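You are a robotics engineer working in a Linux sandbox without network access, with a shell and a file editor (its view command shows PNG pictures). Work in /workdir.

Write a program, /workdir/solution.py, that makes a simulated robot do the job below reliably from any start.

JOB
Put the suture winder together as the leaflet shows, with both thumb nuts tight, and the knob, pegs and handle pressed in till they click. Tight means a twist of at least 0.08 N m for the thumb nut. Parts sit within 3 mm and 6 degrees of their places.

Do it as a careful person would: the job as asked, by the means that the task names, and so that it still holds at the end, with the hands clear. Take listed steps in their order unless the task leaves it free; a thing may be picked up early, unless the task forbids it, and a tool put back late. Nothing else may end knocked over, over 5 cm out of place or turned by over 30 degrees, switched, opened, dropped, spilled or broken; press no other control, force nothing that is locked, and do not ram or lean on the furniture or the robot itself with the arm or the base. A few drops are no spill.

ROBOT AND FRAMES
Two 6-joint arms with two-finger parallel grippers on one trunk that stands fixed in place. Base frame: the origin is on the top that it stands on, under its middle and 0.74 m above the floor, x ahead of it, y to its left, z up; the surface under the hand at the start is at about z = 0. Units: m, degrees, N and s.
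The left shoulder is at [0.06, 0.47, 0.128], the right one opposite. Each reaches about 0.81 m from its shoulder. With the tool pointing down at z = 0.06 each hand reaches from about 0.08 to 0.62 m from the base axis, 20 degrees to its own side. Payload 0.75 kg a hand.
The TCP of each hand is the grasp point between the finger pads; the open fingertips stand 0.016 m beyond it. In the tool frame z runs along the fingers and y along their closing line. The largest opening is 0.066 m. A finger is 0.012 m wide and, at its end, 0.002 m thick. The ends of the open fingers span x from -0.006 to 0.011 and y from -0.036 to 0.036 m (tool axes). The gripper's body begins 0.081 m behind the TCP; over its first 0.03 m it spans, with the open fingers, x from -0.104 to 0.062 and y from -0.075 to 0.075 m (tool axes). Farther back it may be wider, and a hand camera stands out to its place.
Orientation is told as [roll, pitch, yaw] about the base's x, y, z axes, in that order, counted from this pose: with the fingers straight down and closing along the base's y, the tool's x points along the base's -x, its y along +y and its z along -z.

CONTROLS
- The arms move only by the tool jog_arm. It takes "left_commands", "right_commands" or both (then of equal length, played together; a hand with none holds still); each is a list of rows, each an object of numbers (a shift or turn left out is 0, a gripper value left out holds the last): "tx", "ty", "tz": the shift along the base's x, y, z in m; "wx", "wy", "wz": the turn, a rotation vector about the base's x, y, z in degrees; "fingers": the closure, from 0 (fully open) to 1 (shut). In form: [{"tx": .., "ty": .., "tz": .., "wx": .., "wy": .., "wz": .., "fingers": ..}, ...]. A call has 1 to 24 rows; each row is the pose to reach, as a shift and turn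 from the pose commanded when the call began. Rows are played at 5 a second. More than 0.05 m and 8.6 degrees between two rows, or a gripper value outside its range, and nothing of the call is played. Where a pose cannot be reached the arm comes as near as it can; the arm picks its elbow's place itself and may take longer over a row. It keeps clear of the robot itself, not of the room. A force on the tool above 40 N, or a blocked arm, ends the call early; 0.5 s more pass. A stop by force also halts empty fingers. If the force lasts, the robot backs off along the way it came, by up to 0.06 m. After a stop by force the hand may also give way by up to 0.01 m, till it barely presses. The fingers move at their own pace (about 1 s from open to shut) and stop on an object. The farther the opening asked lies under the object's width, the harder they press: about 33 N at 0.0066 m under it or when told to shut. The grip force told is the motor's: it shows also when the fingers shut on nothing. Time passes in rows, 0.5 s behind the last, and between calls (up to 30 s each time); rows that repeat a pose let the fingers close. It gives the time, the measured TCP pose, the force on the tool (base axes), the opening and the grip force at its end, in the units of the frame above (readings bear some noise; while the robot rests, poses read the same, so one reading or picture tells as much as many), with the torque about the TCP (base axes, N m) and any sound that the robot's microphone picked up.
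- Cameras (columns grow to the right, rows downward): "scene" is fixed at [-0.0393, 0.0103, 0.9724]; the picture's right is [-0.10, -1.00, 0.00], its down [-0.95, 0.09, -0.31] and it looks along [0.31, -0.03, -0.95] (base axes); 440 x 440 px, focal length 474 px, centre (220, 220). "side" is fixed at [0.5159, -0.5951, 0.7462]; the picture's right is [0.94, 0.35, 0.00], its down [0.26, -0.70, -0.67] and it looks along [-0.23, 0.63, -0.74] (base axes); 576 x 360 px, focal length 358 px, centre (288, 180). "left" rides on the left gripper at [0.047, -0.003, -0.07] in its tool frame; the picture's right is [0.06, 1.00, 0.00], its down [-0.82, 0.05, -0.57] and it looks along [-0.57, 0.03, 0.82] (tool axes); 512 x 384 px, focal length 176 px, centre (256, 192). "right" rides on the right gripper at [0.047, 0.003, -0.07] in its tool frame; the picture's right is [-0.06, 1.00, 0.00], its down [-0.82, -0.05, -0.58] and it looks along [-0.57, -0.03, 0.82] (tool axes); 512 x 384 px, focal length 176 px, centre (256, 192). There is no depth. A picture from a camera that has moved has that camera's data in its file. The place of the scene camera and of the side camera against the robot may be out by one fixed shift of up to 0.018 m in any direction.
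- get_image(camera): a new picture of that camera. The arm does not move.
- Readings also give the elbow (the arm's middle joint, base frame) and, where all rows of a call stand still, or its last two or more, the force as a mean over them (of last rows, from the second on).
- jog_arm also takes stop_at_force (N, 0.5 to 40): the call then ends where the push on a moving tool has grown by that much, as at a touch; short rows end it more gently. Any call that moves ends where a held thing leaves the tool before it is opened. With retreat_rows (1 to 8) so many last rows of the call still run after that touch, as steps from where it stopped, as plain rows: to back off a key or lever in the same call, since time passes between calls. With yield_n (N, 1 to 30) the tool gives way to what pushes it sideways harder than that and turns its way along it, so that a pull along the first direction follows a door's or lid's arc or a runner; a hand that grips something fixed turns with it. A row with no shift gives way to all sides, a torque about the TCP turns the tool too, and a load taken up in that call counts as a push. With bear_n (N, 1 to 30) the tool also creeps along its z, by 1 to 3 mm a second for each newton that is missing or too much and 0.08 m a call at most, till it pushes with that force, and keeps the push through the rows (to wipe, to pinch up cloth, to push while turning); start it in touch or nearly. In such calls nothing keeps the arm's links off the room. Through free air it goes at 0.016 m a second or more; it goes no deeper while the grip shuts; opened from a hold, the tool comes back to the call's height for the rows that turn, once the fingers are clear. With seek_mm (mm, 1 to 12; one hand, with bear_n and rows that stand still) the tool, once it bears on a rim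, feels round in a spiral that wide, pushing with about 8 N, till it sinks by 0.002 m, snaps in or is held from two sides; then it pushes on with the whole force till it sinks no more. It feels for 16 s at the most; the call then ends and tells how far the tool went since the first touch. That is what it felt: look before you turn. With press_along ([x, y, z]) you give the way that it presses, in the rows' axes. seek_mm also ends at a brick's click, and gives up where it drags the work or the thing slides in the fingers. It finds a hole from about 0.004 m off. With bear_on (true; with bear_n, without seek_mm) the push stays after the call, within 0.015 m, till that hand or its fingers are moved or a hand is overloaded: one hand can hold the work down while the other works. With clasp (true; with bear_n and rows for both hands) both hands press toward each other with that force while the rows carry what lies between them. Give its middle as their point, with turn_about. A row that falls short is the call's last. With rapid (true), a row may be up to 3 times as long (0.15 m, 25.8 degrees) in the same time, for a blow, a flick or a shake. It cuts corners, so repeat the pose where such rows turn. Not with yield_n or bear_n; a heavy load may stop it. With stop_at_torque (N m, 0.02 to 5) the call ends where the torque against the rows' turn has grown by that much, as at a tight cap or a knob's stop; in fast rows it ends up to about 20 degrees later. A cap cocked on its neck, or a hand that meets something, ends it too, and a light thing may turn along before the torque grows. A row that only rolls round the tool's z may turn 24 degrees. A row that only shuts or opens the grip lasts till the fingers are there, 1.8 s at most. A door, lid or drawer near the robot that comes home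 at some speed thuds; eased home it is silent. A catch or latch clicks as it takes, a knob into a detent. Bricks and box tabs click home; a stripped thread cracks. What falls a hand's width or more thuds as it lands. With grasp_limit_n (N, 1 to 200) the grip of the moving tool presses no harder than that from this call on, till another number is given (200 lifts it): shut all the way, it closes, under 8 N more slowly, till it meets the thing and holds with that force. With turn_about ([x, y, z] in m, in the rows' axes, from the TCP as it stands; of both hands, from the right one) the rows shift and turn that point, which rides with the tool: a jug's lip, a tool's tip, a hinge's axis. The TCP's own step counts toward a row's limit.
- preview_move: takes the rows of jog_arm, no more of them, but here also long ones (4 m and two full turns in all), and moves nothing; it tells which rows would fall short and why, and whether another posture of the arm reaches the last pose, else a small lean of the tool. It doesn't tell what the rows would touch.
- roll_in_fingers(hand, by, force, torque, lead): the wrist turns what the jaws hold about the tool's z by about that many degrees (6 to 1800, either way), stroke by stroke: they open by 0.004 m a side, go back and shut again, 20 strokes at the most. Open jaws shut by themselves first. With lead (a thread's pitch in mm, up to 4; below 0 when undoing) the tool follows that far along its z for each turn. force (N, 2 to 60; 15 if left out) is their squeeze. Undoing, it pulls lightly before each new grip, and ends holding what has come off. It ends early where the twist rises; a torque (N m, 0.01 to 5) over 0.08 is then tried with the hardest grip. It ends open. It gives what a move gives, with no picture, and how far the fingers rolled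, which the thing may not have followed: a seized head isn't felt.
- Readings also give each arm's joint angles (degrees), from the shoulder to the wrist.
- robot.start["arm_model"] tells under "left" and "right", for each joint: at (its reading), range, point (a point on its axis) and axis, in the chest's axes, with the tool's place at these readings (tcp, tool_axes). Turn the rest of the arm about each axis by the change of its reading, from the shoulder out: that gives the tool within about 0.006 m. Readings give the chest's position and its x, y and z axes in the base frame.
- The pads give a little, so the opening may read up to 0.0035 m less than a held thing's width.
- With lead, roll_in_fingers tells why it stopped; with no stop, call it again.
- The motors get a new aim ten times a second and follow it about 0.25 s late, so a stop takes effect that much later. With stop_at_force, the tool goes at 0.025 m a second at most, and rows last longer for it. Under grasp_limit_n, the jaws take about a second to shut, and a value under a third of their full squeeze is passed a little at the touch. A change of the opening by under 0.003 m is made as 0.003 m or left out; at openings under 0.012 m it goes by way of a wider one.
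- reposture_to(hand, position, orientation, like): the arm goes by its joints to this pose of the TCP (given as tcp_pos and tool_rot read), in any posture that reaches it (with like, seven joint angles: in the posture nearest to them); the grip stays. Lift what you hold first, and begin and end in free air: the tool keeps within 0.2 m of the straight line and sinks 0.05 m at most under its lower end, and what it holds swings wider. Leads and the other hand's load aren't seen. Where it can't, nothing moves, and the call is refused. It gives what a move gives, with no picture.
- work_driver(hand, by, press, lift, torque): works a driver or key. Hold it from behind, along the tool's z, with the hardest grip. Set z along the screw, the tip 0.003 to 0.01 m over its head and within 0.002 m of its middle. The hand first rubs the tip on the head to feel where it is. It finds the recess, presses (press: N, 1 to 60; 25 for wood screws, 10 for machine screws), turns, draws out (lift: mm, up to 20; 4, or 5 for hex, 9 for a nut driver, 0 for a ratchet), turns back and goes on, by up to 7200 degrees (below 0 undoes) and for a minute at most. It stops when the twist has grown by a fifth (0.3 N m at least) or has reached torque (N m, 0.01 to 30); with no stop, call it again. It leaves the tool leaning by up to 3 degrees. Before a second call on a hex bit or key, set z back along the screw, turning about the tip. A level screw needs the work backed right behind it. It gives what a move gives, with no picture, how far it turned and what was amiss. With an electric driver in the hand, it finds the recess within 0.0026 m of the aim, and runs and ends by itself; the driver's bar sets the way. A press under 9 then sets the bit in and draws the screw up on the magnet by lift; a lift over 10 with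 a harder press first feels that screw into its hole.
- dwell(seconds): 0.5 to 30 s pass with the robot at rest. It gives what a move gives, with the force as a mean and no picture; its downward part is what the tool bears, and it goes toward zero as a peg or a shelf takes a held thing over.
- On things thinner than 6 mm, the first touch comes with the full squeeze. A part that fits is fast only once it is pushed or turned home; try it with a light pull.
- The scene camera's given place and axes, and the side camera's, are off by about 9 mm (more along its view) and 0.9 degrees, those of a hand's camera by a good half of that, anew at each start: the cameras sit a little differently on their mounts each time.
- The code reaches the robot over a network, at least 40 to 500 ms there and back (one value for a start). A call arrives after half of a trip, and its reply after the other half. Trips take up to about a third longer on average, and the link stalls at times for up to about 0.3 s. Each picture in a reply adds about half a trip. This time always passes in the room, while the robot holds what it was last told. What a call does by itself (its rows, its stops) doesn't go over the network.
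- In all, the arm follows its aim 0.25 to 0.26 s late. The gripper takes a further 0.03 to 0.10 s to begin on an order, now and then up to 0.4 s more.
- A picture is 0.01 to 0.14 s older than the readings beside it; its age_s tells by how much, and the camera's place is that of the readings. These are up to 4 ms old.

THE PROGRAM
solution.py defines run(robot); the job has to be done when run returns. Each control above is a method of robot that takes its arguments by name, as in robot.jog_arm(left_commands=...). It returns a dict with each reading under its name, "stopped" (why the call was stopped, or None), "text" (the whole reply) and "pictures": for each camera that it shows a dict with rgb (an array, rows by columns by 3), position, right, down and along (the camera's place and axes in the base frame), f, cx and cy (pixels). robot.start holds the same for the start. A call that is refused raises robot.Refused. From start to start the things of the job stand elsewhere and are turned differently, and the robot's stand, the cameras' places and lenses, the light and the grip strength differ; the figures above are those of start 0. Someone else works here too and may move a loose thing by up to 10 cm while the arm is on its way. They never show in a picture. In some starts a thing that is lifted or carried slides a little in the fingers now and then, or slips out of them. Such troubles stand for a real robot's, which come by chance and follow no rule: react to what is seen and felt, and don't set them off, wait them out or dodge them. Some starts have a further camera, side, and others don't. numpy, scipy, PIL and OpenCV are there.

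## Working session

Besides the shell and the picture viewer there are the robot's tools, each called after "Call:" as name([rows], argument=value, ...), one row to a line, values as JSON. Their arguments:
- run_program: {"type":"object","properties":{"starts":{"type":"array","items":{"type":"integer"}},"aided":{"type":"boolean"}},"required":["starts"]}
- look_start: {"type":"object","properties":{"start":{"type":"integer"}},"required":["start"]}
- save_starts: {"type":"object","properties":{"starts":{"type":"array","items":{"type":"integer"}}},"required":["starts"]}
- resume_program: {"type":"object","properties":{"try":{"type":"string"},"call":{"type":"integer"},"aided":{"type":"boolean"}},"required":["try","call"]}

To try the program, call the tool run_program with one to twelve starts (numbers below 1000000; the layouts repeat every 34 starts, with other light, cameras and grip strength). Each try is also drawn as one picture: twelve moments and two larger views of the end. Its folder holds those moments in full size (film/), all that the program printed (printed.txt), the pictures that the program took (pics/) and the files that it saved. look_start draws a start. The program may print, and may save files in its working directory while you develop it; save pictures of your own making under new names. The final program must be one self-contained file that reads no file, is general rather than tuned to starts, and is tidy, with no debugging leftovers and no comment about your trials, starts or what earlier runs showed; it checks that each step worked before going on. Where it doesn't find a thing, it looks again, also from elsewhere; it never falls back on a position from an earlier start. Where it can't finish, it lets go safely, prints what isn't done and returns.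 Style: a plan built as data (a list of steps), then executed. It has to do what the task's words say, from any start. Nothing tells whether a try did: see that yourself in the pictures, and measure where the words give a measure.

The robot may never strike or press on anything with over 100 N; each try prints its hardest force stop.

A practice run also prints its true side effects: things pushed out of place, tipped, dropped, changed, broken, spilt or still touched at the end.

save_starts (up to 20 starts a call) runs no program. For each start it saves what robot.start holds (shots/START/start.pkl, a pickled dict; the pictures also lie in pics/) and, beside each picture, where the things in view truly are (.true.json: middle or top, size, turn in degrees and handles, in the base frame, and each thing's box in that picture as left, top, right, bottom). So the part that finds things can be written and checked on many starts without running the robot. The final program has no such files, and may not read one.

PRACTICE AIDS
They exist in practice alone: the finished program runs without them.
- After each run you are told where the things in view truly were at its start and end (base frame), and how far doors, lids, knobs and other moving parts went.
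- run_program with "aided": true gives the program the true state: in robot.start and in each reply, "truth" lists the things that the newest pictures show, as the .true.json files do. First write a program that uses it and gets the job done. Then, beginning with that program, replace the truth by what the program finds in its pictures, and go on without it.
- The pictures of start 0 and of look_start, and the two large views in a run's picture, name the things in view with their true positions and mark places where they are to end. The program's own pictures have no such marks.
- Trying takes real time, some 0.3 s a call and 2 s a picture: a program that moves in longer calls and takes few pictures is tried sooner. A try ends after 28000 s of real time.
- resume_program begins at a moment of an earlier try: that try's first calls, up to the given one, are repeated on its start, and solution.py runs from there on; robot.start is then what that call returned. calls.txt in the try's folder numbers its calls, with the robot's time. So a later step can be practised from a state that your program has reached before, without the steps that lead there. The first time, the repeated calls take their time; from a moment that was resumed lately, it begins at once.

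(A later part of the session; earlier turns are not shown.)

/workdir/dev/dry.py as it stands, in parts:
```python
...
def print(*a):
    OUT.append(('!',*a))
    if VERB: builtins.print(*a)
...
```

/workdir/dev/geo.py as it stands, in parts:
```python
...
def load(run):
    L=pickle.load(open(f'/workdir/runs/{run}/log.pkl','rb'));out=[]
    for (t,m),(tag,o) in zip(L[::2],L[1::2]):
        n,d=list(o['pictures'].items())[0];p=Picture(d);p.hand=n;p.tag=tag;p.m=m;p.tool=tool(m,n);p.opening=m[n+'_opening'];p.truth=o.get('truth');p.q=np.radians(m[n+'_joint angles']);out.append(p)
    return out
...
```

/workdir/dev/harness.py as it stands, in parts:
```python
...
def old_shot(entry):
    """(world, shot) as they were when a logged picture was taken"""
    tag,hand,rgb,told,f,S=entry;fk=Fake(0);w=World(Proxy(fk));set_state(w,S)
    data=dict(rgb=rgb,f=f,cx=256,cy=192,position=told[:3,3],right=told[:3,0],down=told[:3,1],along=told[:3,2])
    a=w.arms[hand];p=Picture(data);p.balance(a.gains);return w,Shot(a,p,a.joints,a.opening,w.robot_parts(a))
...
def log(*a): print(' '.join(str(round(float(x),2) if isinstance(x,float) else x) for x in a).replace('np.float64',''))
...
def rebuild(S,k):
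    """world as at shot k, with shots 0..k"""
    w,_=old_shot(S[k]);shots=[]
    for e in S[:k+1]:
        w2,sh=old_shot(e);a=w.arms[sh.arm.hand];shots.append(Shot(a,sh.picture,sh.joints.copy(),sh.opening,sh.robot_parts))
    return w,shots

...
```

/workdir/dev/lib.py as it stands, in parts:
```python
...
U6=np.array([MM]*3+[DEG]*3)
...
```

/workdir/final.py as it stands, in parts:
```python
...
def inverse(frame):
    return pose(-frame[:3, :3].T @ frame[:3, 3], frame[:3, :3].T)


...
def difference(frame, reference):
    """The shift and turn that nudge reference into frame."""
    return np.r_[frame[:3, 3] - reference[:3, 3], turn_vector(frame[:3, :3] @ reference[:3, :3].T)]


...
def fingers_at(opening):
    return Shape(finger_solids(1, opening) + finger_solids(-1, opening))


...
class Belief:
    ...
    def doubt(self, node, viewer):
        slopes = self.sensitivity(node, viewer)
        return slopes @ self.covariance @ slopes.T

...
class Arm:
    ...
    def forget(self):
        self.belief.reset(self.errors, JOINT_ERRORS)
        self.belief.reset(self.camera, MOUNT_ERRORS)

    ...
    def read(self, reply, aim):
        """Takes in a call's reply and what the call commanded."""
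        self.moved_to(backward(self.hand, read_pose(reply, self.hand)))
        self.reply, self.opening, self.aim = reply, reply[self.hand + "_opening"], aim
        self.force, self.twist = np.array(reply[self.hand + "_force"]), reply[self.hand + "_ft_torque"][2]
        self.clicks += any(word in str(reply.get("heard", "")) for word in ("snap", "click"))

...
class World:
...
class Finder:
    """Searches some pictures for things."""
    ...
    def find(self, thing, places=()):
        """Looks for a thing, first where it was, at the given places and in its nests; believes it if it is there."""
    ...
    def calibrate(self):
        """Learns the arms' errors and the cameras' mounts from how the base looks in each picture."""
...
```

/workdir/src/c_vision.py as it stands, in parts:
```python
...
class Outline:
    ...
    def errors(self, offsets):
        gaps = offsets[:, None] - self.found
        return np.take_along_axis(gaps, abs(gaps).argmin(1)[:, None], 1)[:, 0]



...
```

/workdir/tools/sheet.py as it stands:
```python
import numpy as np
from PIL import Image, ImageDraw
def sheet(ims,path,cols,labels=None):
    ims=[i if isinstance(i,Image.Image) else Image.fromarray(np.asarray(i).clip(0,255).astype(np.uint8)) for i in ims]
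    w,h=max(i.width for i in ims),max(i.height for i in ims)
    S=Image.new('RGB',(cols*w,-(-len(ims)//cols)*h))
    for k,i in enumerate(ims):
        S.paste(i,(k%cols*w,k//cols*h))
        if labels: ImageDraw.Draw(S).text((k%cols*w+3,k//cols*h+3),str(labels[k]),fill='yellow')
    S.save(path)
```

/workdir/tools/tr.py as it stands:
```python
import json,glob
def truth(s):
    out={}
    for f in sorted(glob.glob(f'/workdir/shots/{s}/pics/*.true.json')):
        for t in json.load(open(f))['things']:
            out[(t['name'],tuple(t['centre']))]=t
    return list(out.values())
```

```bash
cd /workdir && cat dev/harness.py | cut -c1-260; cat dev/main.py | cut -c1-260; sed -n 1,208p src/c_vision.py
```

```text
# dev only: call counting, state snapshots, truth seeding
class Proxy:
    def __init__(s,r,n=0): s.r=r;s.n=n;s.start=r.start;s.Refused=r.Refused;s.log=[];s.tag='';s.time=0
    def __getattr__(s,k):
        f=getattr(s.r,k)
        def g(**a):
            s.n+=1;o=f(**a);s.last=o;s.time=o.get('time',s.time)
            s.log.append((s.n,s.tag,k,a,{x:y for x,y in o.items() if x not in('pictures',)}));return o
        return g
def get_state(w):
    nm=lambda p:None if p is None else getattr(p,'name',None) or p.hand
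    return dict(n=w.robot.n,cov=w.belief.covariance.copy(),things={n:(t.known,nm(t.parent),t.local.copy(),{k:v for k,v in vars(t).items() if isinstance(v,(bool,int,float,str))}) for n,t in w.things.items()},
        arms={n:dict(err=a.errors.angles.copy(),play=a.play.angles.copy(),cam=a.camera.local.copy(),held=nm(a.held),rest={k:getattr(a,k) for k in('joints','aim','opening','told_mount','extra_lags','gains')}) for n,a in w.arms.items()})
def set_state(w,S):
    look={**w.things,**w.arms,None:None};w.belief.covariance=S['cov'].copy()
    for n,(k,p,l,x) in S['things'].items(): t=w.things[n];vars(t).update(x);t.known,t.parent,t.local=k,look[p],l.copy()
    for n,d in S['arms'].items():
        a=w.arms[n];a.errors.angles=d['err'].copy();a.play.angles=d['play'].copy();a.camera.local=d['cam'].copy();a.held=look[d['held']]
        for k,v in d['rest'].items(): setattr(a,k,v.copy() if hasattr(v,'copy') else v)
    w.robot.n=S['n']
def snap(w,tag):
    pickle.dump(get_state(w),open(f'state_{tag}.pkl','wb'));open('snaps.txt','a').write(f'{tag}@{w.robot.n} ')
def resumed(robot,path,start):
    r=Proxy(robot);r.start=pickle.load(open(f'/workdir/shots/{start%34}/start.pkl','rb'));w=World(r);set_state(w,pickle.load(open(path,'rb')));return w
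SHOTS=[]
_shoot=World.shoot
def shoot_logged(self,arm):
    sh=_shoot(self,arm)
    if isinstance(self.robot,Proxy): SHOTS.append((self.robot.tag,arm.hand,sh.picture.rgb.astype(np.uint8),sh.picture.told,sh.picture.f,get_state(self)))
    return sh
World.shoot=shoot_logged
def save_logs(w): pickle.dump(dict(shots=SHOTS,calls=w.robot.log),open('log.pkl','wb'))
def start_no(): return int(os.getcwd().split('start')[-1].split('_')[0])
def seed_truth(w,s):
    TF=true_frames(truth(s%34))
    for n,T in TF.items(): w.things[n].put(None,T,spread_of((.5,.5,.1),(.05,.05,.5)))
    if 'leaflet' not in TF: w.things['leaflet'].put(None,at_mm(-300,0,0,rz(90*DEG)),spread_of(1,1))
    B=w.things['block'].frame()
    if 'first peg' not in TF: w.things['first peg'].put(None,B@at_mm(0,0,7),spread_of(1,1))
    if 'second peg' not in TF:
        x=carry(inverse(B),w.things['first peg'].middle())[0]
        w.things['second peg'].put(None,B@at_mm(0 if abs(x)>.02 else -45,0,7),spread_of(1,1))
def old_shot(entry):
    """(world, shot) as they were when a logged picture was taken"""
    tag,hand,rgb,told,f,S=entry;fk=Fake(0);w=World(Proxy(fk));set_state(w,S)
    data=dict(rgb=rgb,f=f,cx=256,cy=192,position=told[:3,3],right=told[:3,0],down=told[:3,1],along=told[:3,2])
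    a=w.arms[hand];p=Picture(data);p.balance(a.gains);return w,Shot(a,p,a.joints,a.opening,w.robot_parts(a))
exec(open('/workdir/dev/fake.py').read())
def begin(robot):
    w=World(Proxy(robot))
    for a in w.arms.values(): a.take_aim(np.r_[a.joints[0],PARKED[a.hand][1:5],a.joints[5]])
    for a in w.arms.values(): w.park(a)
    seed_truth(w,start_no())
    for a in w.arms.values():
        sg=SIDES[a.hand]
        for k,(f,lean) in enumerate(((-90,0),(0,30),(170,15),(60,30))):
            q=w.viewpoint(a,w.things['base'].middle(),.25,f*sg*DEG,lean*DEG)
            if q is None: continue
            w.travel(a,q);sh=w.shoot(a);w.measure_fingers(sh);w.measure(sh,w.things['base'])
        w.park(a)
    return w
def brief(o,h):
    return '%s F%s op%.1f ff%.0f | %s'%((np.array(o[h+'_tcp_pos'])*1000).round(1),np.array(o.get(h+'_mean force',o[h+'_force'])).round(1),o[h+'_opening']*1000,o[h+'_finger_force'],o['stopped'])
def log(*a): print(' '.join(str(round(float(x),2) if isinstance(x,float) else x) for x in a).replace('np.float64',''))
def state(h,t,tag=''):
    a=t.parent;s,o=h.progress(t);print(tag,'short %.1f off %.1f'%(s/MM,o/MM),'F',a.force.round(0),'op %.1f'%(a.opening/MM),a.reply['stopped'] or '')
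def said(a):
    T=a['text'];print('   >>',' | '.join(l for l in T.split('\n') if not any(k in l[:24] for k in('left_','right_','chest','joints allow','stops so far')))[:520])
MOVES=[]
_follow=Arm.follow
def follow_logged(self,postures,pace=.04,opening=None,learn=True):
    j0,a0,x0=self.joints.copy(),self.aim.copy(),self.extra_lags.copy();want=np.atleast_2d(postures)-self.errors.angles-self.play.angles
    _follow(self,postures,pace,opening,learn)
    if learn: MOVES.append(dict(hand=self.hand,j0=j0,a0=a0,want=want,j1=self.joints.copy(),a1=self.aim.copy(),pace=pace,x0=x0,n=self.robot.n if isinstance(self.robot,Proxy) else 0))
Arm.follow=follow_logged
def save_logs(w): pickle.dump(dict(shots=SHOTS,calls=w.robot.log,moves=MOVES),open('log.pkl','wb'))

def tru(w,name):
    k=THINGS[name];T=[t for t in w.robot.last.get('truth',[]) if KIND[t['name']]==k]
    if not T: return None
    t=min(T,key=lambda t:norm(np.array(t['centre'])-w.things[name].middle()));return carry(inverse(w.things['base'].frame()),t['centre'])/MM,t.get('yaw')

import builtins
def to_file():
    F=open('dev.txt','w',buffering=1)
    def pr(*a,**k):
        t=' '.join(map(str,a));F.write(t+'\n')
        if t.startswith(('Mishap','Giving','Not done','Traceback','calls','Skipping','The ')): builtins.print(t)
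    globals()['print']=pr

def rebuild(S,k):
    """world as at shot k, with shots 0..k"""
    w,_=old_shot(S[k]);shots=[]
    for e in S[:k+1]:
        w2,sh=old_shot(e);a=w.arms[sh.arm.hand];shots.append(Shot(a,sh.picture,sh.joints.copy(),sh.opening,sh.robot_parts))
    return w,shots

def true_turn(w,wheel):
    if not w.robot.start.get('truth'): return None
    T={KIND[t['name']]:t for t in w.robot.get_image(camera='scene').get('truth',[])}
    if wheel.kind not in T or 'base' not in T: return None
    m=180 if wheel.kind=='winding wheel' else 360
    return 'true',(T[wheel.kind]['yaw']-T['base']['yaw']+m/2)%m-m/2
import traceback
_run=run
_World=World
LAST={}
def run(robot):
    to_file();r=Proxy(robot);t0=time.time()
    class W(_World):
        def __init__(s,rb): super().__init__(rb);LAST['w']=s
    globals()['World']=W
    depth=[0]
    for m in('mount','tighten','straighten'):
        def wrap_(f):
            def g(self,name,**k):
                r.tag=name;log('==',f.__name__,name,'call',r.n,'shot',len(SHOTS),'t %.0f'%r.time,'real %.0f'%(time.time()-t0))
                depth[0]+=1
                try: f(self,name,**k)
                except Trouble as t:
                    if depth[0]>1: raise
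                    print('Giving (dev goes on):',t);let_go(self)
                finally: depth[0]-=1
            return g
        setattr(Fitter,m,wrap_(getattr(Fitter,m)))
    try: _run(r)
    except Exception: print(traceback.format_exc()[-1500:])
    finally:
        save_logs(LAST['w']);print('calls',r.n,'shots',len(SHOTS),'real %.0f cpu %.0f'%(time.time()-t0,time.process_time()))
if os.path.exists('/workdir/dev/opts.py'): exec(open('/workdir/dev/opts.py').read())
# ---------------------------------------------------------------- pictures and edges in them

EDGE_NOISE = 0.3


def hue(rgb):
    """Log brightness and two log colour ratios: the ratios hardly change in a shadow."""
    logs = np.log(np.maximum(rgb, 0) + 10.0)
    return np.stack([logs.mean(-1), logs[..., 0] - logs[..., 1], logs[..., 2] - logs[..., 1]], -1)


def misfit(hues, paint):
    """Squared distance, in spreads, of hues from what a paint looks like."""
    return np.square((hues - PAINT_MEAN[paint]) / PAINT_SPREAD[paint]).sum(-1)


def gleaming_misfit(hues, paint):
    """The misfit, allowing for brass that mirrors the light."""
    return np.minimum(misfit(hues, paint), np.where(paint == PAINT["brass"], misfit(hues, PAINT["glare"]) + 2, np.inf))


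DISTINCT = misfit(PAINT_MEAN[:, None], np.arange(len(PAINTS))) > 1
DISTINCT = DISTINCT | DISTINCT.T
DISTINCT[PAINT["steel"], PAINT["finger"]] = DISTINCT[PAINT["finger"], PAINT["steel"]] = False
DISTINCT[PAINT["mask"]] = DISTINCT[:, PAINT["mask"]] = False


class Picture:
    def __init__(self, data):
        self.rgb = np.asarray(data["rgb"], np.float32)
        self.f, self.centre = float(data["f"]), np.array([data["cx"], data["cy"]]) - 0.5
        self.size = np.array(self.rgb.shape[1::-1])
        axes = np.array([data["right"], data["down"], data["along"]]).T
        self.told = pose(data["position"], Rotation.from_matrix(axes).as_matrix())
        self.smooth = cv2.GaussianBlur(self.rgb, (0, 0), 0.6)

    def balance(self, gains):
        self.smooth = self.smooth * np.float32(gains)

    def project(self, points):
        return points[..., :2] / np.maximum(points[..., 2:], 1e-3) * self.f + self.centre

    def rays(self, pixels):
        flat = (np.asarray(pixels, float) - self.centre) / self.f
        return np.concatenate([flat, np.ones_like(flat[..., :1])], -1)

    def inside(self, pixels, margin):
        return ((pixels > margin) & (pixels < self.size - 1 - margin)).all(-1)

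    def colours(self, pixels):
        pixels = pixels.astype(np.float32)
        return cv2.remap(self.smooth, pixels[..., 0], pixels[..., 1], cv2.INTER_CUBIC,
                         borderMode=cv2.BORDER_REPLICATE)


def edge_contrast(picture, shape, frame, lowest):
    """How much a picture changes across a shape's edges above some height, whatever the colours are."""
    points, tangents = shape.points(*shape.sample(inverse(frame)[:3, 3], 2 / picture.f))
    pixels = picture.project(carry(frame, points))
    run = picture.project(carry(frame, points + 1e-3 * tangents)) - pixels
    normals = run[:, ::-1] * [1, -1] / (norm_of(run)[:, None] + 1e-12)
    sides = picture.colours(pixels[:, None] + np.array([[-0.7], [0.7]]) * normals[:, None])
    return norm_of(sides[:, 0] - sides[:, 1])[points[:, 2] > lowest].mean()


def cast(bodies, rays):
    """Depth and paint seen along rays; bodies are (shape, pose in the camera's frame)."""
    depth, paint = np.full(len(rays), np.inf), np.full(len(rays), PAINT["any"])
    lengths = np.linalg.norm(rays, axis=1)
    for shape, frame in bodies:
        middle = carry(frame, shape.middle)
        near = np.flatnonzero((np.linalg.norm(np.cross(rays, middle), axis=1) < shape.radius * lengths))
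        if len(near):
            found, colour = shape.hit(inverse(frame)[:3, 3], rays[near] @ frame[:3, :3])
            first = found < depth[near]
            depth[near[first]], paint[near[first]] = found[first], colour[first]
    return depth, paint


class Outline:
    """Points on a body's visible edges between two paints, with the picture's edges found near each."""

    CLEAR = 1.8

    def __init__(self, picture, shape, frame, bodies, reach, spacing=3.0):
        self.picture = picture
        self.key = shape.sample(inverse(frame)[:3, 3], spacing / picture.f)
        self.points, tangents = shape.points(*self.key)
        seen = carry(frame, self.points)
        self.pixels = picture.project(seen)
        tangents = tangents / np.linalg.norm(tangents, axis=1, keepdims=True)
        run = picture.project(seen + 1e-4 * tangents @ frame[:3, :3].T) - self.pixels
        self.normals = run[:, ::-1] * [1, -1] / (np.linalg.norm(run, axis=1, keepdims=True) + 1e-12)
        self.sides = np.zeros((len(seen), 2), int)
        self.keep((seen[:, 2] > 0.015) & picture.inside(self.pixels, 4))
        for offset in (0.15, self.CLEAR):
            probes = self.pixels[:, None] + np.array([-offset, offset])[:, None] * self.normals[:, None]
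            depth, paint = (a.reshape(-1, 2) for a in cast(bodies, picture.rays(probes).reshape(-1, 3)))
            if offset < 1:
                own = shape.edges[self.key[0], 1:2] == paint
                gap = depth - carry(frame, self.points)[:, 2:]
                self.sides = paint
                self.keep(DISTINCT[tuple(paint.T)] & (own & (abs(gap) < 3 * MM)).any(1) & (gap > -3 * MM).all(1))
            else:
                self.keep((paint == self.sides).all(1))
        self.found = self.search(reach) if len(self.points) else np.zeros((0, 3))

    def keep(self, chosen):
        self.key = tuple(part[chosen] for part in self.key)
        self.points, self.pixels = self.points[chosen], self.pixels[chosen]
        self.normals, self.sides = self.normals[chosen], self.sides[chosen]

    def search(self, reach):
        """Offsets along each normal of up to three edges with the right colours on both sides."""
        steps = np.arange(-np.ceil(reach) - 3, np.ceil(reach) + 3.1, 0.5)
        line = self.pixels[:, None] + steps[:, None] * self.normals[:, None]
        beside = 0.8 * self.normals[:, None, ::-1] * [1, -1]
        profile = sum(self.picture.colours(line + k * beside) for k in (-1, 0, 1)) / 3
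        before, after = profile[:, :-8], profile[:, 8:]
        jump = np.linalg.norm(after - before, axis=2)
        slope = np.linalg.norm(profile[:, 5:-3] - profile[:, 3:-5], axis=2)
        first, second = self.sides[:, :1], self.sides[:, 1:]
        a, b = hue(before), hue(after)
        misfits = np.array([gleaming_misfit(a, first), gleaming_misfit(b, second)])
        swapped = gleaming_misfit(a, second) + gleaming_misfit(b, first) - misfits.sum(0)
        good = (misfits.max(0) < 22) & (swapped > 2) & (jump > 0.1 * np.linalg.norm(before + after + 60, axis=2) / 2)
        left, middle, right = slope[:, :-2], slope[:, 1:-1], slope[:, 2:]
        score = np.where((middle > left) & (middle >= right) & good[:, 1:-1] & (middle > 0.2 * jump[:, 1:-1]),
                         middle * np.minimum(swapped[:, 1:-1], 30), 0)
        place = steps[5:-5] + 0.25 * (left - right) / np.minimum(left - 2 * middle + right, -1e-6)
        best = np.argsort(-score, axis=1)[:, :3]
        score, place = np.take_along_axis(score, best, 1), np.take_along_axis(place, best, 1)
        return np.where(score > 0.3 * score[:, :1] + 1e-9, place, 1e3)

    def offsets(self, frame):
        """How far along its normal each point lies, with the body at frame, from where it was sampled."""
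        return ((self.picture.project(carry(frame, self.points)) - self.pixels) * self.normals).sum(1)

    def errors(self, offsets):
        gaps = offsets[:, None] - self.found
        return np.take_along_axis(gaps, abs(gaps).argmin(1)[:, None], 1)[:, 0]



    def slopes(self, frame):
        """Change of each offset with a nudge of the frame."""
        seen = carry(frame, self.points)
        push = np.c_[self.normals, -(self.normals * seen[:, :2]).sum(1) / seen[:, 2]] * self.picture.f / seen[:, 2:]
        return np.c_[push, np.cross(seen - frame[:3, 3], push)]

    def weights(self):
        """Points on one edge share their error, so a long edge counts for less than its points."""
        return self.sharpness() / (1 + np.bincount(self.key[0])[self.key[0]] / 6) / EDGE_NOISE ** 2

    def sharpness(self):
        """Steel and glossy sides mirror what is around them, so their edges say little."""
        return np.where(np.isin(self.sides, (PAINT["steel"], PAINT["gloss"])).any(1), 0.08, 1)


@dataclass
class Fit:
    frame: np.ndarray
    information: np.ndarray
    pull: np.ndarray
    points: int
    share: float
    plain_share: float


def fit(picture, shape, expected, covariance, others):
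    """The pose near the expected one (camera axes) at which the shape's outline lies on the picture's edges."""
    values, vectors = np.linalg.eigh(covariance)
    spread = vectors * np.sqrt(values.clip(1e-14))
    guesses = np.random.default_rng(0).normal(size=(200, 6)) * np.linspace(0, 1.6, 200)[:, None]
    depth = max(norm(carry(expected, shape.middle)) - 0.5 * shape.radius, 0.06)
    blur = (norm(spread[:3]) + norm(spread[3:]) * (shape.radius + norm(shape.middle))) * picture.f / depth
    reach, step, frame = float(np.clip(1.5 * blur, 3, 30)), np.zeros(6), expected
    for attempt in range(6):
        outline = Outline(picture, shape, frame, others + [(shape, frame)], reach)
        if len(outline.points) < 8:
            return Fit(expected, np.zeros((6, 6)), np.zeros(6), 0, 0, 0)
        slopes, weights = outline.slopes(frame) @ spread, outline.weights()

        def errors_at(steps):
            gaps = ((steps - step) @ slopes.T)[..., None] - outline.found
            return np.take_along_axis(gaps, abs(gaps).argmin(-1)[..., None], -1)[..., 0]

        def costs_at(steps, scale):
            return (weights * (1 - 1 / (1 + (errors_at(steps) / scale) ** 2))).sum(1) * 0.5 + (steps ** 2).sum(1)

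        steps = guesses[np.argsort(costs_at(guesses, reach / 4))[:10]] if attempt == 0 else step[None]
        for scale in np.geomspace(max(reach / 3, 1), 0.6, 7):
            errors = errors_at(steps)
            trust = weights / (1 + (errors / scale) ** 2) ** 2
            normal = slopes.T @ (trust[..., None] * slopes) + np.eye(6)
            steps = steps - np.linalg.solve(normal, ((trust * errors) @ slopes + steps)[..., None])[..., 0]
        best = costs_at(steps, 0.7).argmin()
        errors, trust, moved = errors_at(steps)[best], trust[best], abs(slopes @ (steps[best] - step)).max()
        step = steps[best]
        frame = nudged(expected, spread @ step)
        if reach <= 3 and moved < 1.5:
            break
        reach = float(np.clip(moved / 2, 3, max(3, reach * 0.7)))
    slopes = outline.slopes(frame)
    information = slopes.T @ (trust[:, None] * slopes)
    pull = information @ spread @ step - slopes.T @ (trust * errors)
    close = abs(errors) < 0.8
    return Fit(frame, information, pull, len(errors), np.average(close, weights=outline.sharpness()), close.mean())
```

```bash
cd /workdir && for f in runs/0[45]*/dev.txt; do grep -H "find leaflet" $f | head -3 | sed 's/.*runs.//' | cut -c1-75 ; done | awk -F'[(,]' '{print $2, $0}' | sort -n | head -24; grep -n "camera\|fingers" src/g_arm.py | cut -c1-200
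```

```text
0.88 057_start81/dev.txt:find leaflet 1 [(0.88,[619,-27,132]),(0.8,[600,-58,132]
1.1 059_start21/dev.txt:find leaflet 10 [(1.1,[584,8,132]),(0.98,[685,19,132]),
1.1 059_start21/dev.txt:find leaflet 20 [(1.1,[583,8,132]),(0.85,[612,26,132]),
1.27 052_start6/dev.txt:find leaflet 10 [(1.27,[618,-25,132]),(0.85,[498,-209,13
1.35 058_start21/dev.txt:find leaflet 10 [(1.35,[576,5,132]),(0.85,[600,52,132])
1.36 053_start5/dev.txt:find leaflet 10 [(1.36,[644,-9,132]),(0.64,[-215,148,132
1.4 059_start13/dev.txt:find leaflet 1 [(1.4,[626,-16,133]),(1.06,[620,-6,132])
1.44 059_start21/dev.txt:find leaflet 20 [(1.44,[576,10,132]),(0.93,[592,4,132])
1.49 058_start16/dev.txt:find leaflet 10 [(1.49,[516,-15,132]),(0.67,[585,-84,13
1.5 040_start59/dev.txt:find leaflet 10 [(1.5,[637,36,132]),(0.86,[560,-169,132
1.5 057_start76/dev.txt:find leaflet 10 [(1.5,[641,-61,132]),(0.69,[661,-285,13
1.51 057_start84/dev.txt:find leaflet 10 [(1.51,[518,-16,132]),(0.95,[554,-10,13
1.52 040_start58/dev.txt:find leaflet 10 [(1.52,[586,34,132]),(0.72,[445,-121,13
1.52 058_start15/dev.txt:find leaflet 10 [(1.52,[641,-30,132]),(0.73,[719,-195,1
1.52 059_start16/dev.txt:find leaflet 10 [(1.52,[523,-12,132]),(0.75,[483,-219,1
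1.53 052_start8/dev.txt:find leaflet 10 [(1.53,[642,-61,132]),(0.65,[489,-170,13
1.53 053_start8/dev.txt:find leaflet 10 [(1.53,[641,-61,132]),(0.7,[460,-134,132
1.54 040_start67/dev.txt:find leaflet 10 [(1.54,[636,-55,132]),(0.72,[469,-154,1
1.54 055_start2/dev.txt:find leaflet 10 [(1.54,[536,102,132]),(0.71,[580,224,132
1.55 052_start2/dev.txt:find leaflet 10 [(1.55,[538,102,132]),(0.77,[590,186,132
1.56 040_start70/dev.txt:find leaflet 10 [(1.56,[537,101,132]),(0.75,[675,428,13
1.56 057_start75/dev.txt:find leaflet 10 [(1.56,[614,-28,132]),(0.67,[543,-219,1
1.56 057_start89/dev.txt:find leaflet 10 [(1.56,[584,-3,132]),(0.83,[562,29,132]
1.57 052_start1/dev.txt:find leaflet 10 [(1.57,[585,12,132]),(0.72,[-224,-170,13
54:        self.camera = Node(belief, self, self.told_mount, MOUNT_ERRORS)
55:        self.fingers = Node(belief, self, np.eye(4), np.zeros((6, 6)))
63:        self.belief.reset(self.camera, MOUNT_ERRORS)
141:                row["fingers"] = float(np.clip(1 - opening / FULL_OPENING, 0, 1))
211:    def set_fingers(self, opening, **options):
```

```bash
cd /workdir && cat > dev/t_fing.py <<'E'
exec(open('/workdir/dev/lib.py').read());exec(open('/workdir/dev/harness.py').read())
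L=pickle.load(open(f'/workdir/runs/{sys.argv[1]}/log.pkl','rb'));S=L['shots']
for i in range(int(sys.argv[2])):
    w,sh=old_shot(S[i]);a=sh.arm;cur=a.camera.local.copy();a.forget()
    f=fit(sh.picture,fingers_at(sh.opening),inverse(a.camera.local),w.belief.doubt(a.fingers,a.camera),[])
    print(i,a.hand,'op %.1f share %.2f n %d'%(sh.opening/MM,f.share,f.points),(difference(inverse(f.frame),a.camera.local)/U6).round(1),'cur',(difference(cur,a.camera.local)/U6).round(1))
for i in (22,30,45,60,80,120,170):
    w,sh=old_shot(S[i]);a=w.arms['left'];cur=a.camera.local.copy();e=a.errors.angles.copy();a.forget();print(i,(difference(cur,a.camera.local)/U6).round(1),(e/DEG).round(2))
E
python3 dev/t_fing.py 059_start21 22 | cut -c1-200
```

```text
0 left op 66.0 share 0.99 n 147 [-3.5  5.7  9.9  0.2  0.4 -0.4] cur [0. 0. 0. 0. 0. 0.]
1 left op 66.0 share 0.97 n 147 [-3.5  5.6  9.8  0.2  0.4 -0.5] cur [0. 0. 0. 0. 0. 0.]
2 left op 66.0 share 0.88 n 147 [-3.4  5.5 10.   0.1  0.3 -0.5] cur [0. 0. 0. 0. 0. 0.]
3 left op 66.0 share 0.93 n 147 [-3.5  5.4  9.9  0.1  0.4 -0.6] cur [0. 0. 0. 0. 0. 0.]
4 left op 66.0 share 0.96 n 147 [-3.5  5.4 10.   0.1  0.3 -0.6] cur [0. 0. 0. 0. 0. 0.]
5 right op 66.0 share 0.99 n 121 [ 3.   1.6 -6.2 -0.2 -0.1  0.4] cur [0. 0. 0. 0. 0. 0.]
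6 right op 66.0 share 0.98 n 121 [ 2.9  1.7 -6.1 -0.1 -0.1  0.4] cur [0. 0. 0. 0. 0. 0.]
7 right op 66.0 share 0.98 n 121 [ 3.   1.6 -6.  -0.1 -0.1  0.4] cur [0. 0. 0. 0. 0. 0.]
8 right op 66.0 share 0.81 n 121 [ 3.   1.6 -6.1 -0.1 -0.2  0.4] cur [0. 0. 0. 0. 0. 0.]
9 right op 66.0 share 0.99 n 121 [ 3.   1.8 -6.  -0.1 -0.2  0.4] cur [0. 0. 0. 0. 0. 0.]
10 left op 66.0 share 0.12 n 171 [-4.8  5.6  8.6 -0.1 -0.1  0.1] cur [0. 0. 0. 0. 0. 0.]
11 left op 66.0 share 0.23 n 141 [-4.9  3.5 -7.9 -0.1 -0.1  0.1] cur [0. 0. 0. 0. 0. 0.]
12 left op 66.0 share 0.12 n 165 [ 0.3  5.   4.6 -0.  -0.  -0.4] cur [0. 0. 0. 0. 0. 0.]
13 left op 66.0 share 0.07 n 139 [ 8.4 -0.3 -7.4  0.  -0.   0. ] cur [0. 0. 0. 0. 0. 0.]
14 left op 66.0 share 0.12 n 131 [  8.6   0.7 -12.2  -0.1   0.1  -0. ] cur [0. 0. 0. 0. 0. 0.]
15 right op 66.0 share 1.00 n 121 [-0.   0.3  0.1  0.1 -0.   0.1] cur [0. 0. 0. 0. 0. 0.]
16 right op 66.0 share 0.97 n 121 [-0.   0.3  0.1  0.1 -0.   0.1] cur [0. 0. 0. 0. 0. 0.]
17 right op 66.0 share 0.98 n 121 [-0.   0.3  0.1  0.1 -0.   0.1] cur [0. 0. 0. 0. 0. 0.]
18 right op 66.0 share 1.00 n 121 [-0.1  0.3  0.1  0.1  0.   0.1] cur [0. 0. 0. 0. 0. 0.]
19 right op 66.0 share 0.93 n 121 [ 0.   0.2  0.2  0.1 -0.   0.1] cur [0. 0. 0. 0. 0. 0.]
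20 right op 66.0 share 0.98 n 121 [ 0.   0.1 -0.   0.1 -0.   0. ] cur [0. 0. 0. 0. 0. 0.]
21 right op 66.0 share 0.97 n 121 [ 0.   0.2 -0.   0.1 -0.   0.1] cur [0. 0. 0. 0. 0. 0.]
22 [0. 0. 0. 0. 0. 0.] [ 0.41 -0.34  1.91 -3.19 -1.38 -1.  ]
30 [0. 0. 0. 0. 0. 0.] [ 0.47 -0.09  1.   -3.26 -0.72 -1.16]
45 [0. 0. 0. 0. 0. 0.] [ 0.89 -0.02  0.69 -3.64 -0.38 -1.09]
60 [0. 0. 0. 0. 0. 0.] [ 1.34 -0.02  0.39 -4.04 -0.05 -0.61]
80 [0. 0. 0. 0. 0. 0.] [ 1.61 -0.17  0.39 -4.23  0.07 -0.49]
120 [0. 0. 0. 0. 0. 0.] [ 1.61 -0.23  0.46 -4.28  0.01 -0.52]
170 [0. 0. 0. 0. 0. 0.] [ 1.6  -0.22  0.47 -4.28  0.01 -0.54]
```

```bash
cd /workdir && sed -n 1,110p src/g_arm.py && cat > dev/t_fing.py <<'E'
exec(open('/workdir/dev/lib.py').read());exec(open('/workdir/dev/harness.py').read())
L=pickle.load(open(f'/workdir/runs/{sys.argv[1]}/log.pkl','rb'));S=L['shots']
c0={h:S[0][5]['arms'][h]['cam'] for h in SIDES}
for i in (0,9,10,19,20,22,30,45,60,80,120,170):
    print(i,*[((difference(S[i][5]['arms'][h]['cam'],c0[h])/U6).round(1),(S[i][5]['arms'][h]['err']/DEG).round(1)) for h in SIDES])
E
python3 dev/t_fing.py 059_start21 | sed 's/array//g' | cut -c1-220; python3 dev/t_fing.py 058_start21 | sed 's/array//g' | cut -c1-220
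```

```text
# ---------------------------------------------------------------- moving an arm

ROW_KEYS = ("tx", "ty", "tz", "wx", "wy", "wz")
JOINT_ERRORS = np.diag(np.radians([1.0, 0.8, 0.8, 2.0, 2.0, 2.0]) ** 2)
JOINT_PLAY = np.diag(np.radians([0.05, 0.05, 0.07, 0.1, 0.1, 0.07]) ** 2)
MOUNT_ERRORS = spread_of((5, 4, 6), 0.35)
STIFFNESS = np.array([140.0, 550.0, 450.0, 50.0, 90.0, 12.0])


class Trouble(Exception):
    """A step didn't work out; the text says how."""


class Stopped(Trouble):
    """A move ended early."""


def call(robot, control, **arguments):
    try:
        return getattr(robot, control)(**arguments)
    except robot.Refused as refusal:
        raise Stopped(f"the robot refused {control} ({refusal})") from refusal


def within_reach(hand, postures):
    if not np.isfinite(postures).all():
        raise Trouble(f"the {hand} arm can't reach there")
    return postures


def read_pose(reply, hand):
    rotation = Rotation.from_euler("xyz", reply[hand + "_tool_rot"], degrees=True).as_matrix()
    return pose(reply[hand + "_tcp_pos"], rotation @ TOOL_DOWN)


def usual_lags(hand, joints):
    """How far each joint's aim must lead it to turn it backward and forward, against friction and weight."""
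    points, _, tool = chain(hand, joints)
    reach = np.hypot(*(0.4 * points[2] + 0.35 * points[4] + 0.25 * tool[:3, 3] - SHOULDERS[hand])[:2])
    return np.radians([[-0.2, -0.9 - 5.2 * reach, -0.85, -0.2, -0.2, -0.25], [0.2, -0.3, 0.0, 0.2, 0.1, 0.25]])


class Arm:
    """One arm: what it reads, what it was told, and where its tool truly is."""

    def __init__(self, robot, hand, belief):
        self.robot, self.hand, self.belief = robot, hand, belief
        self.errors, self.play = JointErrors(belief, JOINT_ERRORS), JointErrors(belief, JOINT_PLAY)
        self.joints = self.aim = backward(hand, read_pose(robot.start, hand))
        self.opening = robot.start[hand + "_opening"]
        self.told_mount = inverse(read_pose(robot.start, hand)) @ Picture(robot.start["pictures"][hand]).told
        self.camera = Node(belief, self, self.told_mount, MOUNT_ERRORS)
        self.fingers = Node(belief, self, np.eye(4), np.zeros((6, 6)))
        self.extra_lags = np.zeros((2, 6))
        self.gains, self.trail = np.ones(3), []
        self.partner, self.held, self.held_width, self.clicks = None, None, 0.0, 0
        self.reply, self.force, self.twist = robot.start, np.zeros(3), 0.0

    def forget(self):
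        self.belief.reset(self.errors, JOINT_ERRORS)
        self.belief.reset(self.camera, MOUNT_ERRORS)

    def posture(self):
        """The true joint angles."""
        return self.joints + self.errors.angles + self.play.angles

    def frame(self):
        return forward(self.hand, self.posture())

    def motion(self, point):
        out = np.zeros((6, len(self.belief.covariance)))
        out[:, self.errors.slot] = out[:, self.play.slot] = jacobian(self.hand, self.posture(), point)
        return out

    def balls(self, opening=None):
        """Balls, in tool axes, that cover the hand and what it holds."""
        balls = hand_balls(self.opening if opening is None else opening)
        if self.held:
            points = carry(self.held.local, self.held.shape.skin(0.008)[0])
            balls = np.vstack([balls, np.c_[points, np.full(len(points), 0.002)]])
        return balls

    def moved_to(self, joints):
        kept = np.exp(-abs(joints - self.joints).sum() / (25 * DEG) - 0.05)
        self.play.angles *= kept
        self.belief.reset(self.play, (1 - kept ** 2) * JOINT_PLAY, kept)
        self.joints = joints

    def read(self, reply, aim):
        """Takes in a call's reply and what the call commanded."""
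        self.moved_to(backward(self.hand, read_pose(reply, self.hand)))
        self.reply, self.opening, self.aim = reply, reply[self.hand + "_opening"], aim
        self.force, self.twist = np.array(reply[self.hand + "_force"]), reply[self.hand + "_ft_torque"][2]
        self.clicks += any(word in str(reply.get("heard", "")) for word in ("snap", "click"))

    def check_hold(self, reply):
        if self.held and (self.opening < 0.4 * self.held_width or "left the tool" in str(reply["stopped"])):
            thing = self.release()
            thing.put(None, pose(thing.middle() * [1, 1, 0]) @ resting(thing.kind), ON_TABLE)
            raise Trouble(f"the {thing.name} slipped out of the {self.hand} hand")

    def release(self):
        thing, self.held = self.held, None
        thing.put(None, thing.frame(), spread_of(1.5, 2))
        return thing

    def lags(self):
        return usual_lags(self.hand, self.joints) + self.extra_lags
0 (([0., 0., 0., 0., 0., 0.]), ([0., 0., 0., 0., 0., 0.])) (([0., 0., 0., 0., 0., 0.]), ([0., 0., 0., 0., 0., 0.]))
9 (([0., 0., 0., 0., 0., 0.]), ([0., 0., 0., 0., 0., 0.])) (([0., 0., 0., 0., 0., 0.]), ([0., 0., 0., 0., 0., 0.]))
10 (([-27.9,  12.7,  -3.8,   0.3,  -0.5,  -0.1]), ([-0.3, -0.3,  2.6, -1. ,  1. , -0.8])) (([ 3.1,  1.6, -6. , -0.2, -0.2,  0.4]), ([ 0. ,  0.4, -0.4, -1.1,  0.1, -2.9]))
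19 (([-27.9,  12.7,  -3.8,   0.3,  -0.5,  -0.1]), ([-0.3, -0.3,  2.6, -1. ,  1. , -0.8])) (([ 3.1,  1.6, -6. , -0.2, -0.2,  0.4]), ([ 0. ,  0.4, -0.4, -1.1,  0.1, -2.9]))
20 (([-14.6,  16.4,  -1.2,   1.5,   1.9,   0.3]), ([ 0.4, -0.3,  1.9, -3.2, -1.4, -1. ])) (([ 3.1,  1.5, -6. , -0.2, -0.2,  0.3]), ([ 0.3,  0.7, -0.6, -1.1,  0.1, -2.7]))
22 (([-14.6,  16.4,  -1.2,   1.5,   1.9,   0.3]), ([ 0.4, -0.3,  1.9, -3.2, -1.4, -1. ])) (([ 3.1,  1.5, -6. , -0.2, -0.2,  0.3]), ([ 0.3,  0.6, -0.6, -1.1,  0.1, -2.7]))
30 (([-12.3,  14.6,   4.1,   1.3,   1.6,   0.3]), ([ 0.5, -0.1,  1. , -3.3, -0.7, -1.2])) (([ 3.1,  1.5, -6. , -0.2, -0.2,  0.3]), ([ 0.3,  0.6, -0.6, -1.1,  0.1, -2.7]))
45 (([-8.8, 12.2,  5.9,  1. ,  1.1,  0.4]), ([ 0.9, -0. ,  0.7, -3.6, -0.4, -1.1])) (([ 3.1,  1.5, -6. , -0.2, -0.2,  0.3]), ([ 0.3,  0.6, -0.6, -1.1,  0.1, -2.8]))
60 (([-6. ,  9.1,  7.2,  0.7,  0.8,  0.2]), ([ 1.3, -0. ,  0.4, -4. , -0.1, -0.6])) (([ 3.1,  1.5, -6. , -0.2, -0.2,  0.3]), ([ 0.3,  0.6, -0.5, -1.1,  0.2, -2.8]))
80 (([-4.9,  7.7,  8.5,  0.5,  0.6,  0.3]), ([ 1.6, -0.2,  0.4, -4.2,  0.1, -0.5])) (([ 3.1,  1.5, -6. , -0.2, -0.2,  0.3]), ([ 0.4,  0.6, -0.5, -1.1,  0.2, -2.8]))
120 (([-4.5,  7.4,  9. ,  0.5,  0.5,  0.3]), ([ 1.6, -0.2,  0.5, -4.3,  0. , -0.5])) (([ 3.2,  1.4, -6. , -0.3, -0.3,  0.3]), ([ 0.3,  0.2, -0. , -1.1, -0. , -2.9]))
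170 (([-4.5,  7.3,  9. ,  0.4,  0.5,  0.3]), ([ 1.6, -0.2,  0.5, -4.3,  0. , -0.5])) (([ 3.2,  1.4, -6. , -0.3, -0.3,  0.3]), ([ 0.3,  0.2, -0.1, -1.1, -0. , -2.8]))
0 (([0., 0., 0., 0., 0., 0.]), ([0., 0., 0., 0., 0., 0.])) (([0., 0., 0., 0., 0., 0.]), ([0., 0., 0., 0., 0., 0.]))
9 (([0., 0., 0., 0., 0., 0.]), ([0., 0., 0., 0., 0., 0.])) (([0., 0., 0., 0., 0., 0.]), ([0., 0., 0., 0., 0., 0.]))
10 (([-28.8,   3.6,  -7.3,   0. ,  -0.6,  -0. ]), ([ 1.1, -0.5,  3.6, -1.8,  0. ,  0.3])) (([ 3.1,  1.6, -6. , -0.2, -0.3,  0.4]), ([ 0. ,  0.6, -0.7, -1.1,  0.2, -2.9]))
19 (([-3.5,  5.7,  9.9,  0.2,  0.4, -0.4]), ([ 1.6, -0.3,  0.4, -4.3,  0.2,  0.1])) (([ 3.1,  1.5, -6. , -0.2, -0.2,  0.3]), ([ 0.5,  0.3, -0.2, -1.1,  0. , -2.9]))
20 (([-3.5,  5.7,  9.9,  0.2,  0.4, -0.4]), ([ 1.6, -0.3,  0.4, -4.3,  0.2,  0.1])) (([ 3.1,  1.5, -6. , -0.2, -0.2,  0.3]), ([ 0.5,  0.3, -0.2, -1.1,  0. , -2.9]))
22 (([-3.5,  5.7,  9.9,  0.2,  0.4, -0.4]), ([ 1.6, -0.3,  0.4, -4.3,  0.1,  0.1])) (([ 3.1,  1.5, -6. , -0.2, -0.2,  0.3]), ([ 0.5,  0.3, -0.2, -1.2, -0. , -2.9]))
30 (([-3.6,  5.8,  9.9,  0.3,  0.4, -0.4]), ([ 1.6, -0.3,  0.5, -4.3,  0.1,  0.1])) (([ 3.1,  1.5, -6. , -0.2, -0.2,  0.3]), ([ 0.4,  0.2, -0. , -1.2, -0.1, -2.9]))
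45 (([-3.6,  5.8,  9.9,  0.3,  0.4, -0.4]), ([ 1.6, -0.4,  0.6, -4.3, -0. ,  0.2])) (([ 3.1,  1.5, -6. , -0.2, -0.2,  0.3]), ([ 0.4,  0.2, -0.1, -1.1, -0. , -2.9]))
60 (([-3.6,  5.8,  9.9,  0.2,  0.4, -0.4]), ([ 1.6, -0.3,  0.6, -4.3, -0.1,  0.1])) (([ 3.2,  1.5, -6. , -0.2, -0.3,  0.3]), ([ 0.3,  0.2, -0.1, -1.1, -0. , -2.9]))
80 (([-3.6,  5.8,  9.9,  0.2,  0.4, -0.4]), ([ 1.6, -0.4,  0.6, -4.3, -0.1,  0.1])) (([ 3.2,  1.4, -6. , -0.2, -0.3,  0.3]), ([ 0.3,  0.2, -0. , -1.1, -0. , -2.9]))
120 (([-3.6,  5.8,  9.9,  0.2,  0.4, -0.4]), ([ 1.6, -0.4,  0.7, -4.3, -0.1,  0.2])) (([ 3.2,  1.4, -6. , -0.2, -0.3,  0.3]), ([ 0.4,  0.2, -0.1, -1.1,  0. , -2.8]))Traceback (most recent call last):
  File "/workdir/dev/t_fing.py", line 5, in <module>
    print(i,*[((difference(S[i][5]['arms'][h]['cam'],c0[h])/U6).round(1),(S[i][5]['arms'][h]['err']/DEG).round(1)) for h in SIDES])
                           ~^^^
IndexError: list index out of range
```

```bash
cd /workdir && cat > dev/t_cal.py <<'E'
exec(open('/workdir/dev/lib.py').read());exec(open('/workdir/dev/harness.py').read())
L=pickle.load(open(f'/workdir/runs/{sys.argv[1]}/log.pkl','rb'));S=L['shots']
w,shots=rebuild(S,9);base=w.things['base'];c0={h:a.camera.local.copy() for h,a in w.arms.items()}
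Finder(w,shots,[base]).find(base)
def st(a): return (difference(a.camera.local,c0[a.hand])/U6).round(1),(a.errors.angles/DEG).round(1)
print('after find',[st(a) for a in w.arms.values()])
mf=World.measure_fingers;be=World.believe
def mf2(s,sh): r=mf(s,sh);print(' fingers',sh.arm.hand,r,st(sh.arm));return r
def be2(s,sh,t,f,l=.5): r=be(s,sh,t,f,l);print(' believe',sh.arm.hand,round(f.share,2),f.points,r,st(sh.arm));return r
World.measure_fingers=mf2;World.believe=be2
print(Finder(w,shots,[base]).calibrate())
E
python3 dev/t_cal.py 059_start21 | sed 's/array//g' | cut -c1-200
```

```text
find base 10 [(1.56,[370,9,40]),(1.54,[378,11,40]),(1.54,[373,13,40])]
  twins [1.56, 1.02]
after find [(([-24.3,   8.3,  -0.9,   0.4,  -0.1,  -0.1]), ([-1.7,  0.5,  0.8,  0.5,  1.5, -1.1])), (([ 4.2,  1.7, -4.9, -0. ,  0.1, -0. ]), ([ 0.2,  0.2, -0.3, -0.8, -0.2, -1.3]))]
 fingers left False (([-24.3,   8.3,  -0.9,   0.4,  -0.1,  -0.1]), ([-1.7,  0.5,  0.8,  0.5,  1.5, -1.1]))
 fingers left False (([-24.3,   8.3,  -0.9,   0.4,  -0.1,  -0.1]), ([-1.7,  0.5,  0.8,  0.5,  1.5, -1.1]))
 fingers left False (([-24.3,   8.3,  -0.9,   0.4,  -0.1,  -0.1]), ([-1.7,  0.5,  0.8,  0.5,  1.5, -1.1]))
 fingers left False (([-24.3,   8.3,  -0.9,   0.4,  -0.1,  -0.1]), ([-1.7,  0.5,  0.8,  0.5,  1.5, -1.1]))
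 fingers left False (([-24.3,   8.3,  -0.9,   0.4,  -0.1,  -0.1]), ([-1.7,  0.5,  0.8,  0.5,  1.5, -1.1]))
 fingers right True (([ 2.9,  1.6, -6.3, -0.2, -0. ,  0.3]), ([ 0.2,  0.2, -0.3, -0.8, -0.2, -1.3]))
 fingers right True (([ 2.9,  1.8, -6.2, -0.1, -0.1,  0.4]), ([ 0.2,  0.2, -0.3, -0.8, -0.2, -1.3]))
 fingers right True (([ 3. ,  1.8, -6.1, -0.1, -0.1,  0.4]), ([ 0.2,  0.2, -0.3, -0.8, -0.2, -1.3]))
 fingers right True (([ 3. ,  1.8, -6.1, -0.1, -0.2,  0.4]), ([ 0.2,  0.2, -0.3, -0.8, -0.2, -1.3]))
 fingers right True (([ 3. ,  1.9, -6. , -0. , -0.2,  0.4]), ([ 0.2,  0.2, -0.3, -0.8, -0.2, -1.3]))
 believe left 0.7 410 True (([-24.6,   8.5,  -2.9,   0.4,  -0.1,  -0.1]), ([-1.6,  0.4,  0.7, -0.1,  2.2, -1.2]))
 believe right 0.81 351 True (([ 3. ,  1.9, -6. , -0. , -0.2,  0.4]), ([ 0.6,  0.2, -0.3, -0.9,  0.2, -1.8]))
 believe right 0.91 317 True (([ 3. ,  1.8, -6.1, -0.1, -0.2,  0.4]), ([ 0.2,  0.3, -0.2, -0.7,  0. , -2.8]))
 believe right 0.86 285 True (([ 3.1,  1.8, -6. , -0.1, -0.2,  0.4]), ([ 0.3,  0.4, -0.4, -0.9,  0.1, -2.7]))
 believe left 0.47 212 False (([-25.7,   8.7,  -3.2,   0.4,  -0.1,  -0.1]), ([-1.5,  0.4,  0.7,  0.1,  2.1, -2. ]))
 believe left 0.16 256 False (([-25.7,   8.7,  -3.2,   0.4,  -0.1,  -0.1]), ([-1.5,  0.4,  0.7,  0.1,  2.1, -2. ]))
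 believe right 0.81 214 True (([ 3.1,  1.7, -6. , -0.1, -0.2,  0.4]), ([ 0.4,  0.5, -0.5, -1. ,  0.1, -2.8]))
 believe left 0.8 113 True (([-24.9,  10.6,  -2.6,   0.4,  -0.5,  -0.1]), ([ 0.5,  0. ,  1.8, -1.9,  1.2, -0.4]))
 believe left 0.44 171 False (([-24.9,  10.6,  -2.6,   0.4,  -0.5,  -0.1]), ([ 0.5,  0. ,  1.8, -1.9,  1.2, -0.4]))
 believe right 0.86 68 True (([ 3.1,  1.6, -6. , -0.1, -0.2,  0.4]), ([ 0.1,  0.4, -0.4, -1.1,  0.1, -2.8]))
 fingers left False (([-25. ,  10.7,  -2.7,   0.3,  -0.5,  -0.1]), ([ 0.5,  0.1,  1.8, -1.9,  1.2, -0.4]))
 fingers left False (([-25. ,  10.7,  -2.7,   0.3,  -0.5,  -0.1]), ([ 0.5,  0.1,  1.8, -1.9,  1.2, -0.4]))
 fingers left False (([-25. ,  10.7,  -2.7,   0.3,  -0.5,  -0.1]), ([ 0.5,  0.1,  1.8, -1.9,  1.2, -0.4]))
 fingers left False (([-25. ,  10.7,  -2.7,   0.3,  -0.5,  -0.1]), ([ 0.5,  0.1,  1.8, -1.9,  1.2, -0.4]))
 fingers left False (([-25. ,  10.7,  -2.7,   0.3,  -0.5,  -0.1]), ([ 0.5,  0.1,  1.8, -1.9,  1.2, -0.4]))
 fingers right True (([ 3.1,  1.7, -6.2, -0.1, -0.2,  0.4]), ([ 0.1,  0.4, -0.4, -1.1,  0.1, -2.8]))
 fingers right True (([ 3. ,  1.8, -6.1, -0.1, -0.2,  0.4]), ([ 0.1,  0.4, -0.4, -1.1,  0.1, -2.8]))
 fingers right True (([ 3. ,  1.8, -6.1, -0.1, -0.2,  0.4]), ([ 0.1,  0.4, -0.4, -1.1,  0.1, -2.8]))
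 fingers right True (([ 3.1,  1.9, -6. , -0. , -0.2,  0.4]), ([ 0.1,  0.4, -0.4, -1.1,  0.1, -2.8]))
 fingers right True (([ 3.1,  1.9, -6. , -0. , -0.2,  0.5]), ([ 0.1,  0.4, -0.4, -1.1,  0.1, -2.8]))
 believe left 0.7 410 True (([-25.5,  10.6,  -4.8,   0.3,  -0.4,  -0.1]), ([ 0.4, -0.1,  1.8, -0.4,  1.9,  0.1]))
 believe right 0.79 350 True (([ 3.1,  1.9, -6. , -0. , -0.2,  0.5]), ([ 0.3,  0.5, -0.6, -1. ,  0.1, -1.8]))
 believe right 0.91 317 True (([ 3.1,  1.9, -6. , -0. , -0.2,  0.4]), ([-0.1,  0.6, -0.6, -0.7,  0.1, -2.8]))
 believe right 0.85 284 True (([ 3.1,  1.8, -6. , -0.1, -0.2,  0.4]), ([-0. ,  0.6, -0.7, -0.8,  0.1, -2.8]))
 believe left 0.07 267 False (([-30.2,   9. ,  -5.7,   0.3,  -0.4,  -0.1]), ([-0.7,  0.1,  1.7, -0.2,  1.7, -1. ]))
 believe left 0.24 206 False (([-30.2,   9. ,  -5.7,   0.3,  -0.4,  -0.1]), ([-0.7,  0.1,  1.7, -0.2,  1.7, -1. ]))
 believe right 0.83 208 True (([ 3.1,  1.8, -6. , -0.1, -0.2,  0.4]), ([ 0. ,  0.5, -0.6, -1. ,  0.1, -2.8]))
 believe left 0.95 61 True (([-27.5,  12.9,  -3. ,   0.3,  -0.5,  -0.1]), ([-0.4, -0.3,  2.4, -1.1,  1.3, -0.9]))
 believe left 0.11 76 False (([-27.5,  12.9,  -3. ,   0.3,  -0.5,  -0.1]), ([-0.4, -0.3,  2.4, -1.1,  1.3, -0.9]))
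 believe right 0.84 68 True (([ 3.1,  1.6, -6. , -0.2, -0.3,  0.4]), ([ 0. ,  0.4, -0.4, -1.1,  0.1, -2.9]))
{<__main__.Arm object at 0x7fa370963b10>, <__main__.Arm object at 0x7fa37058a660>}
```

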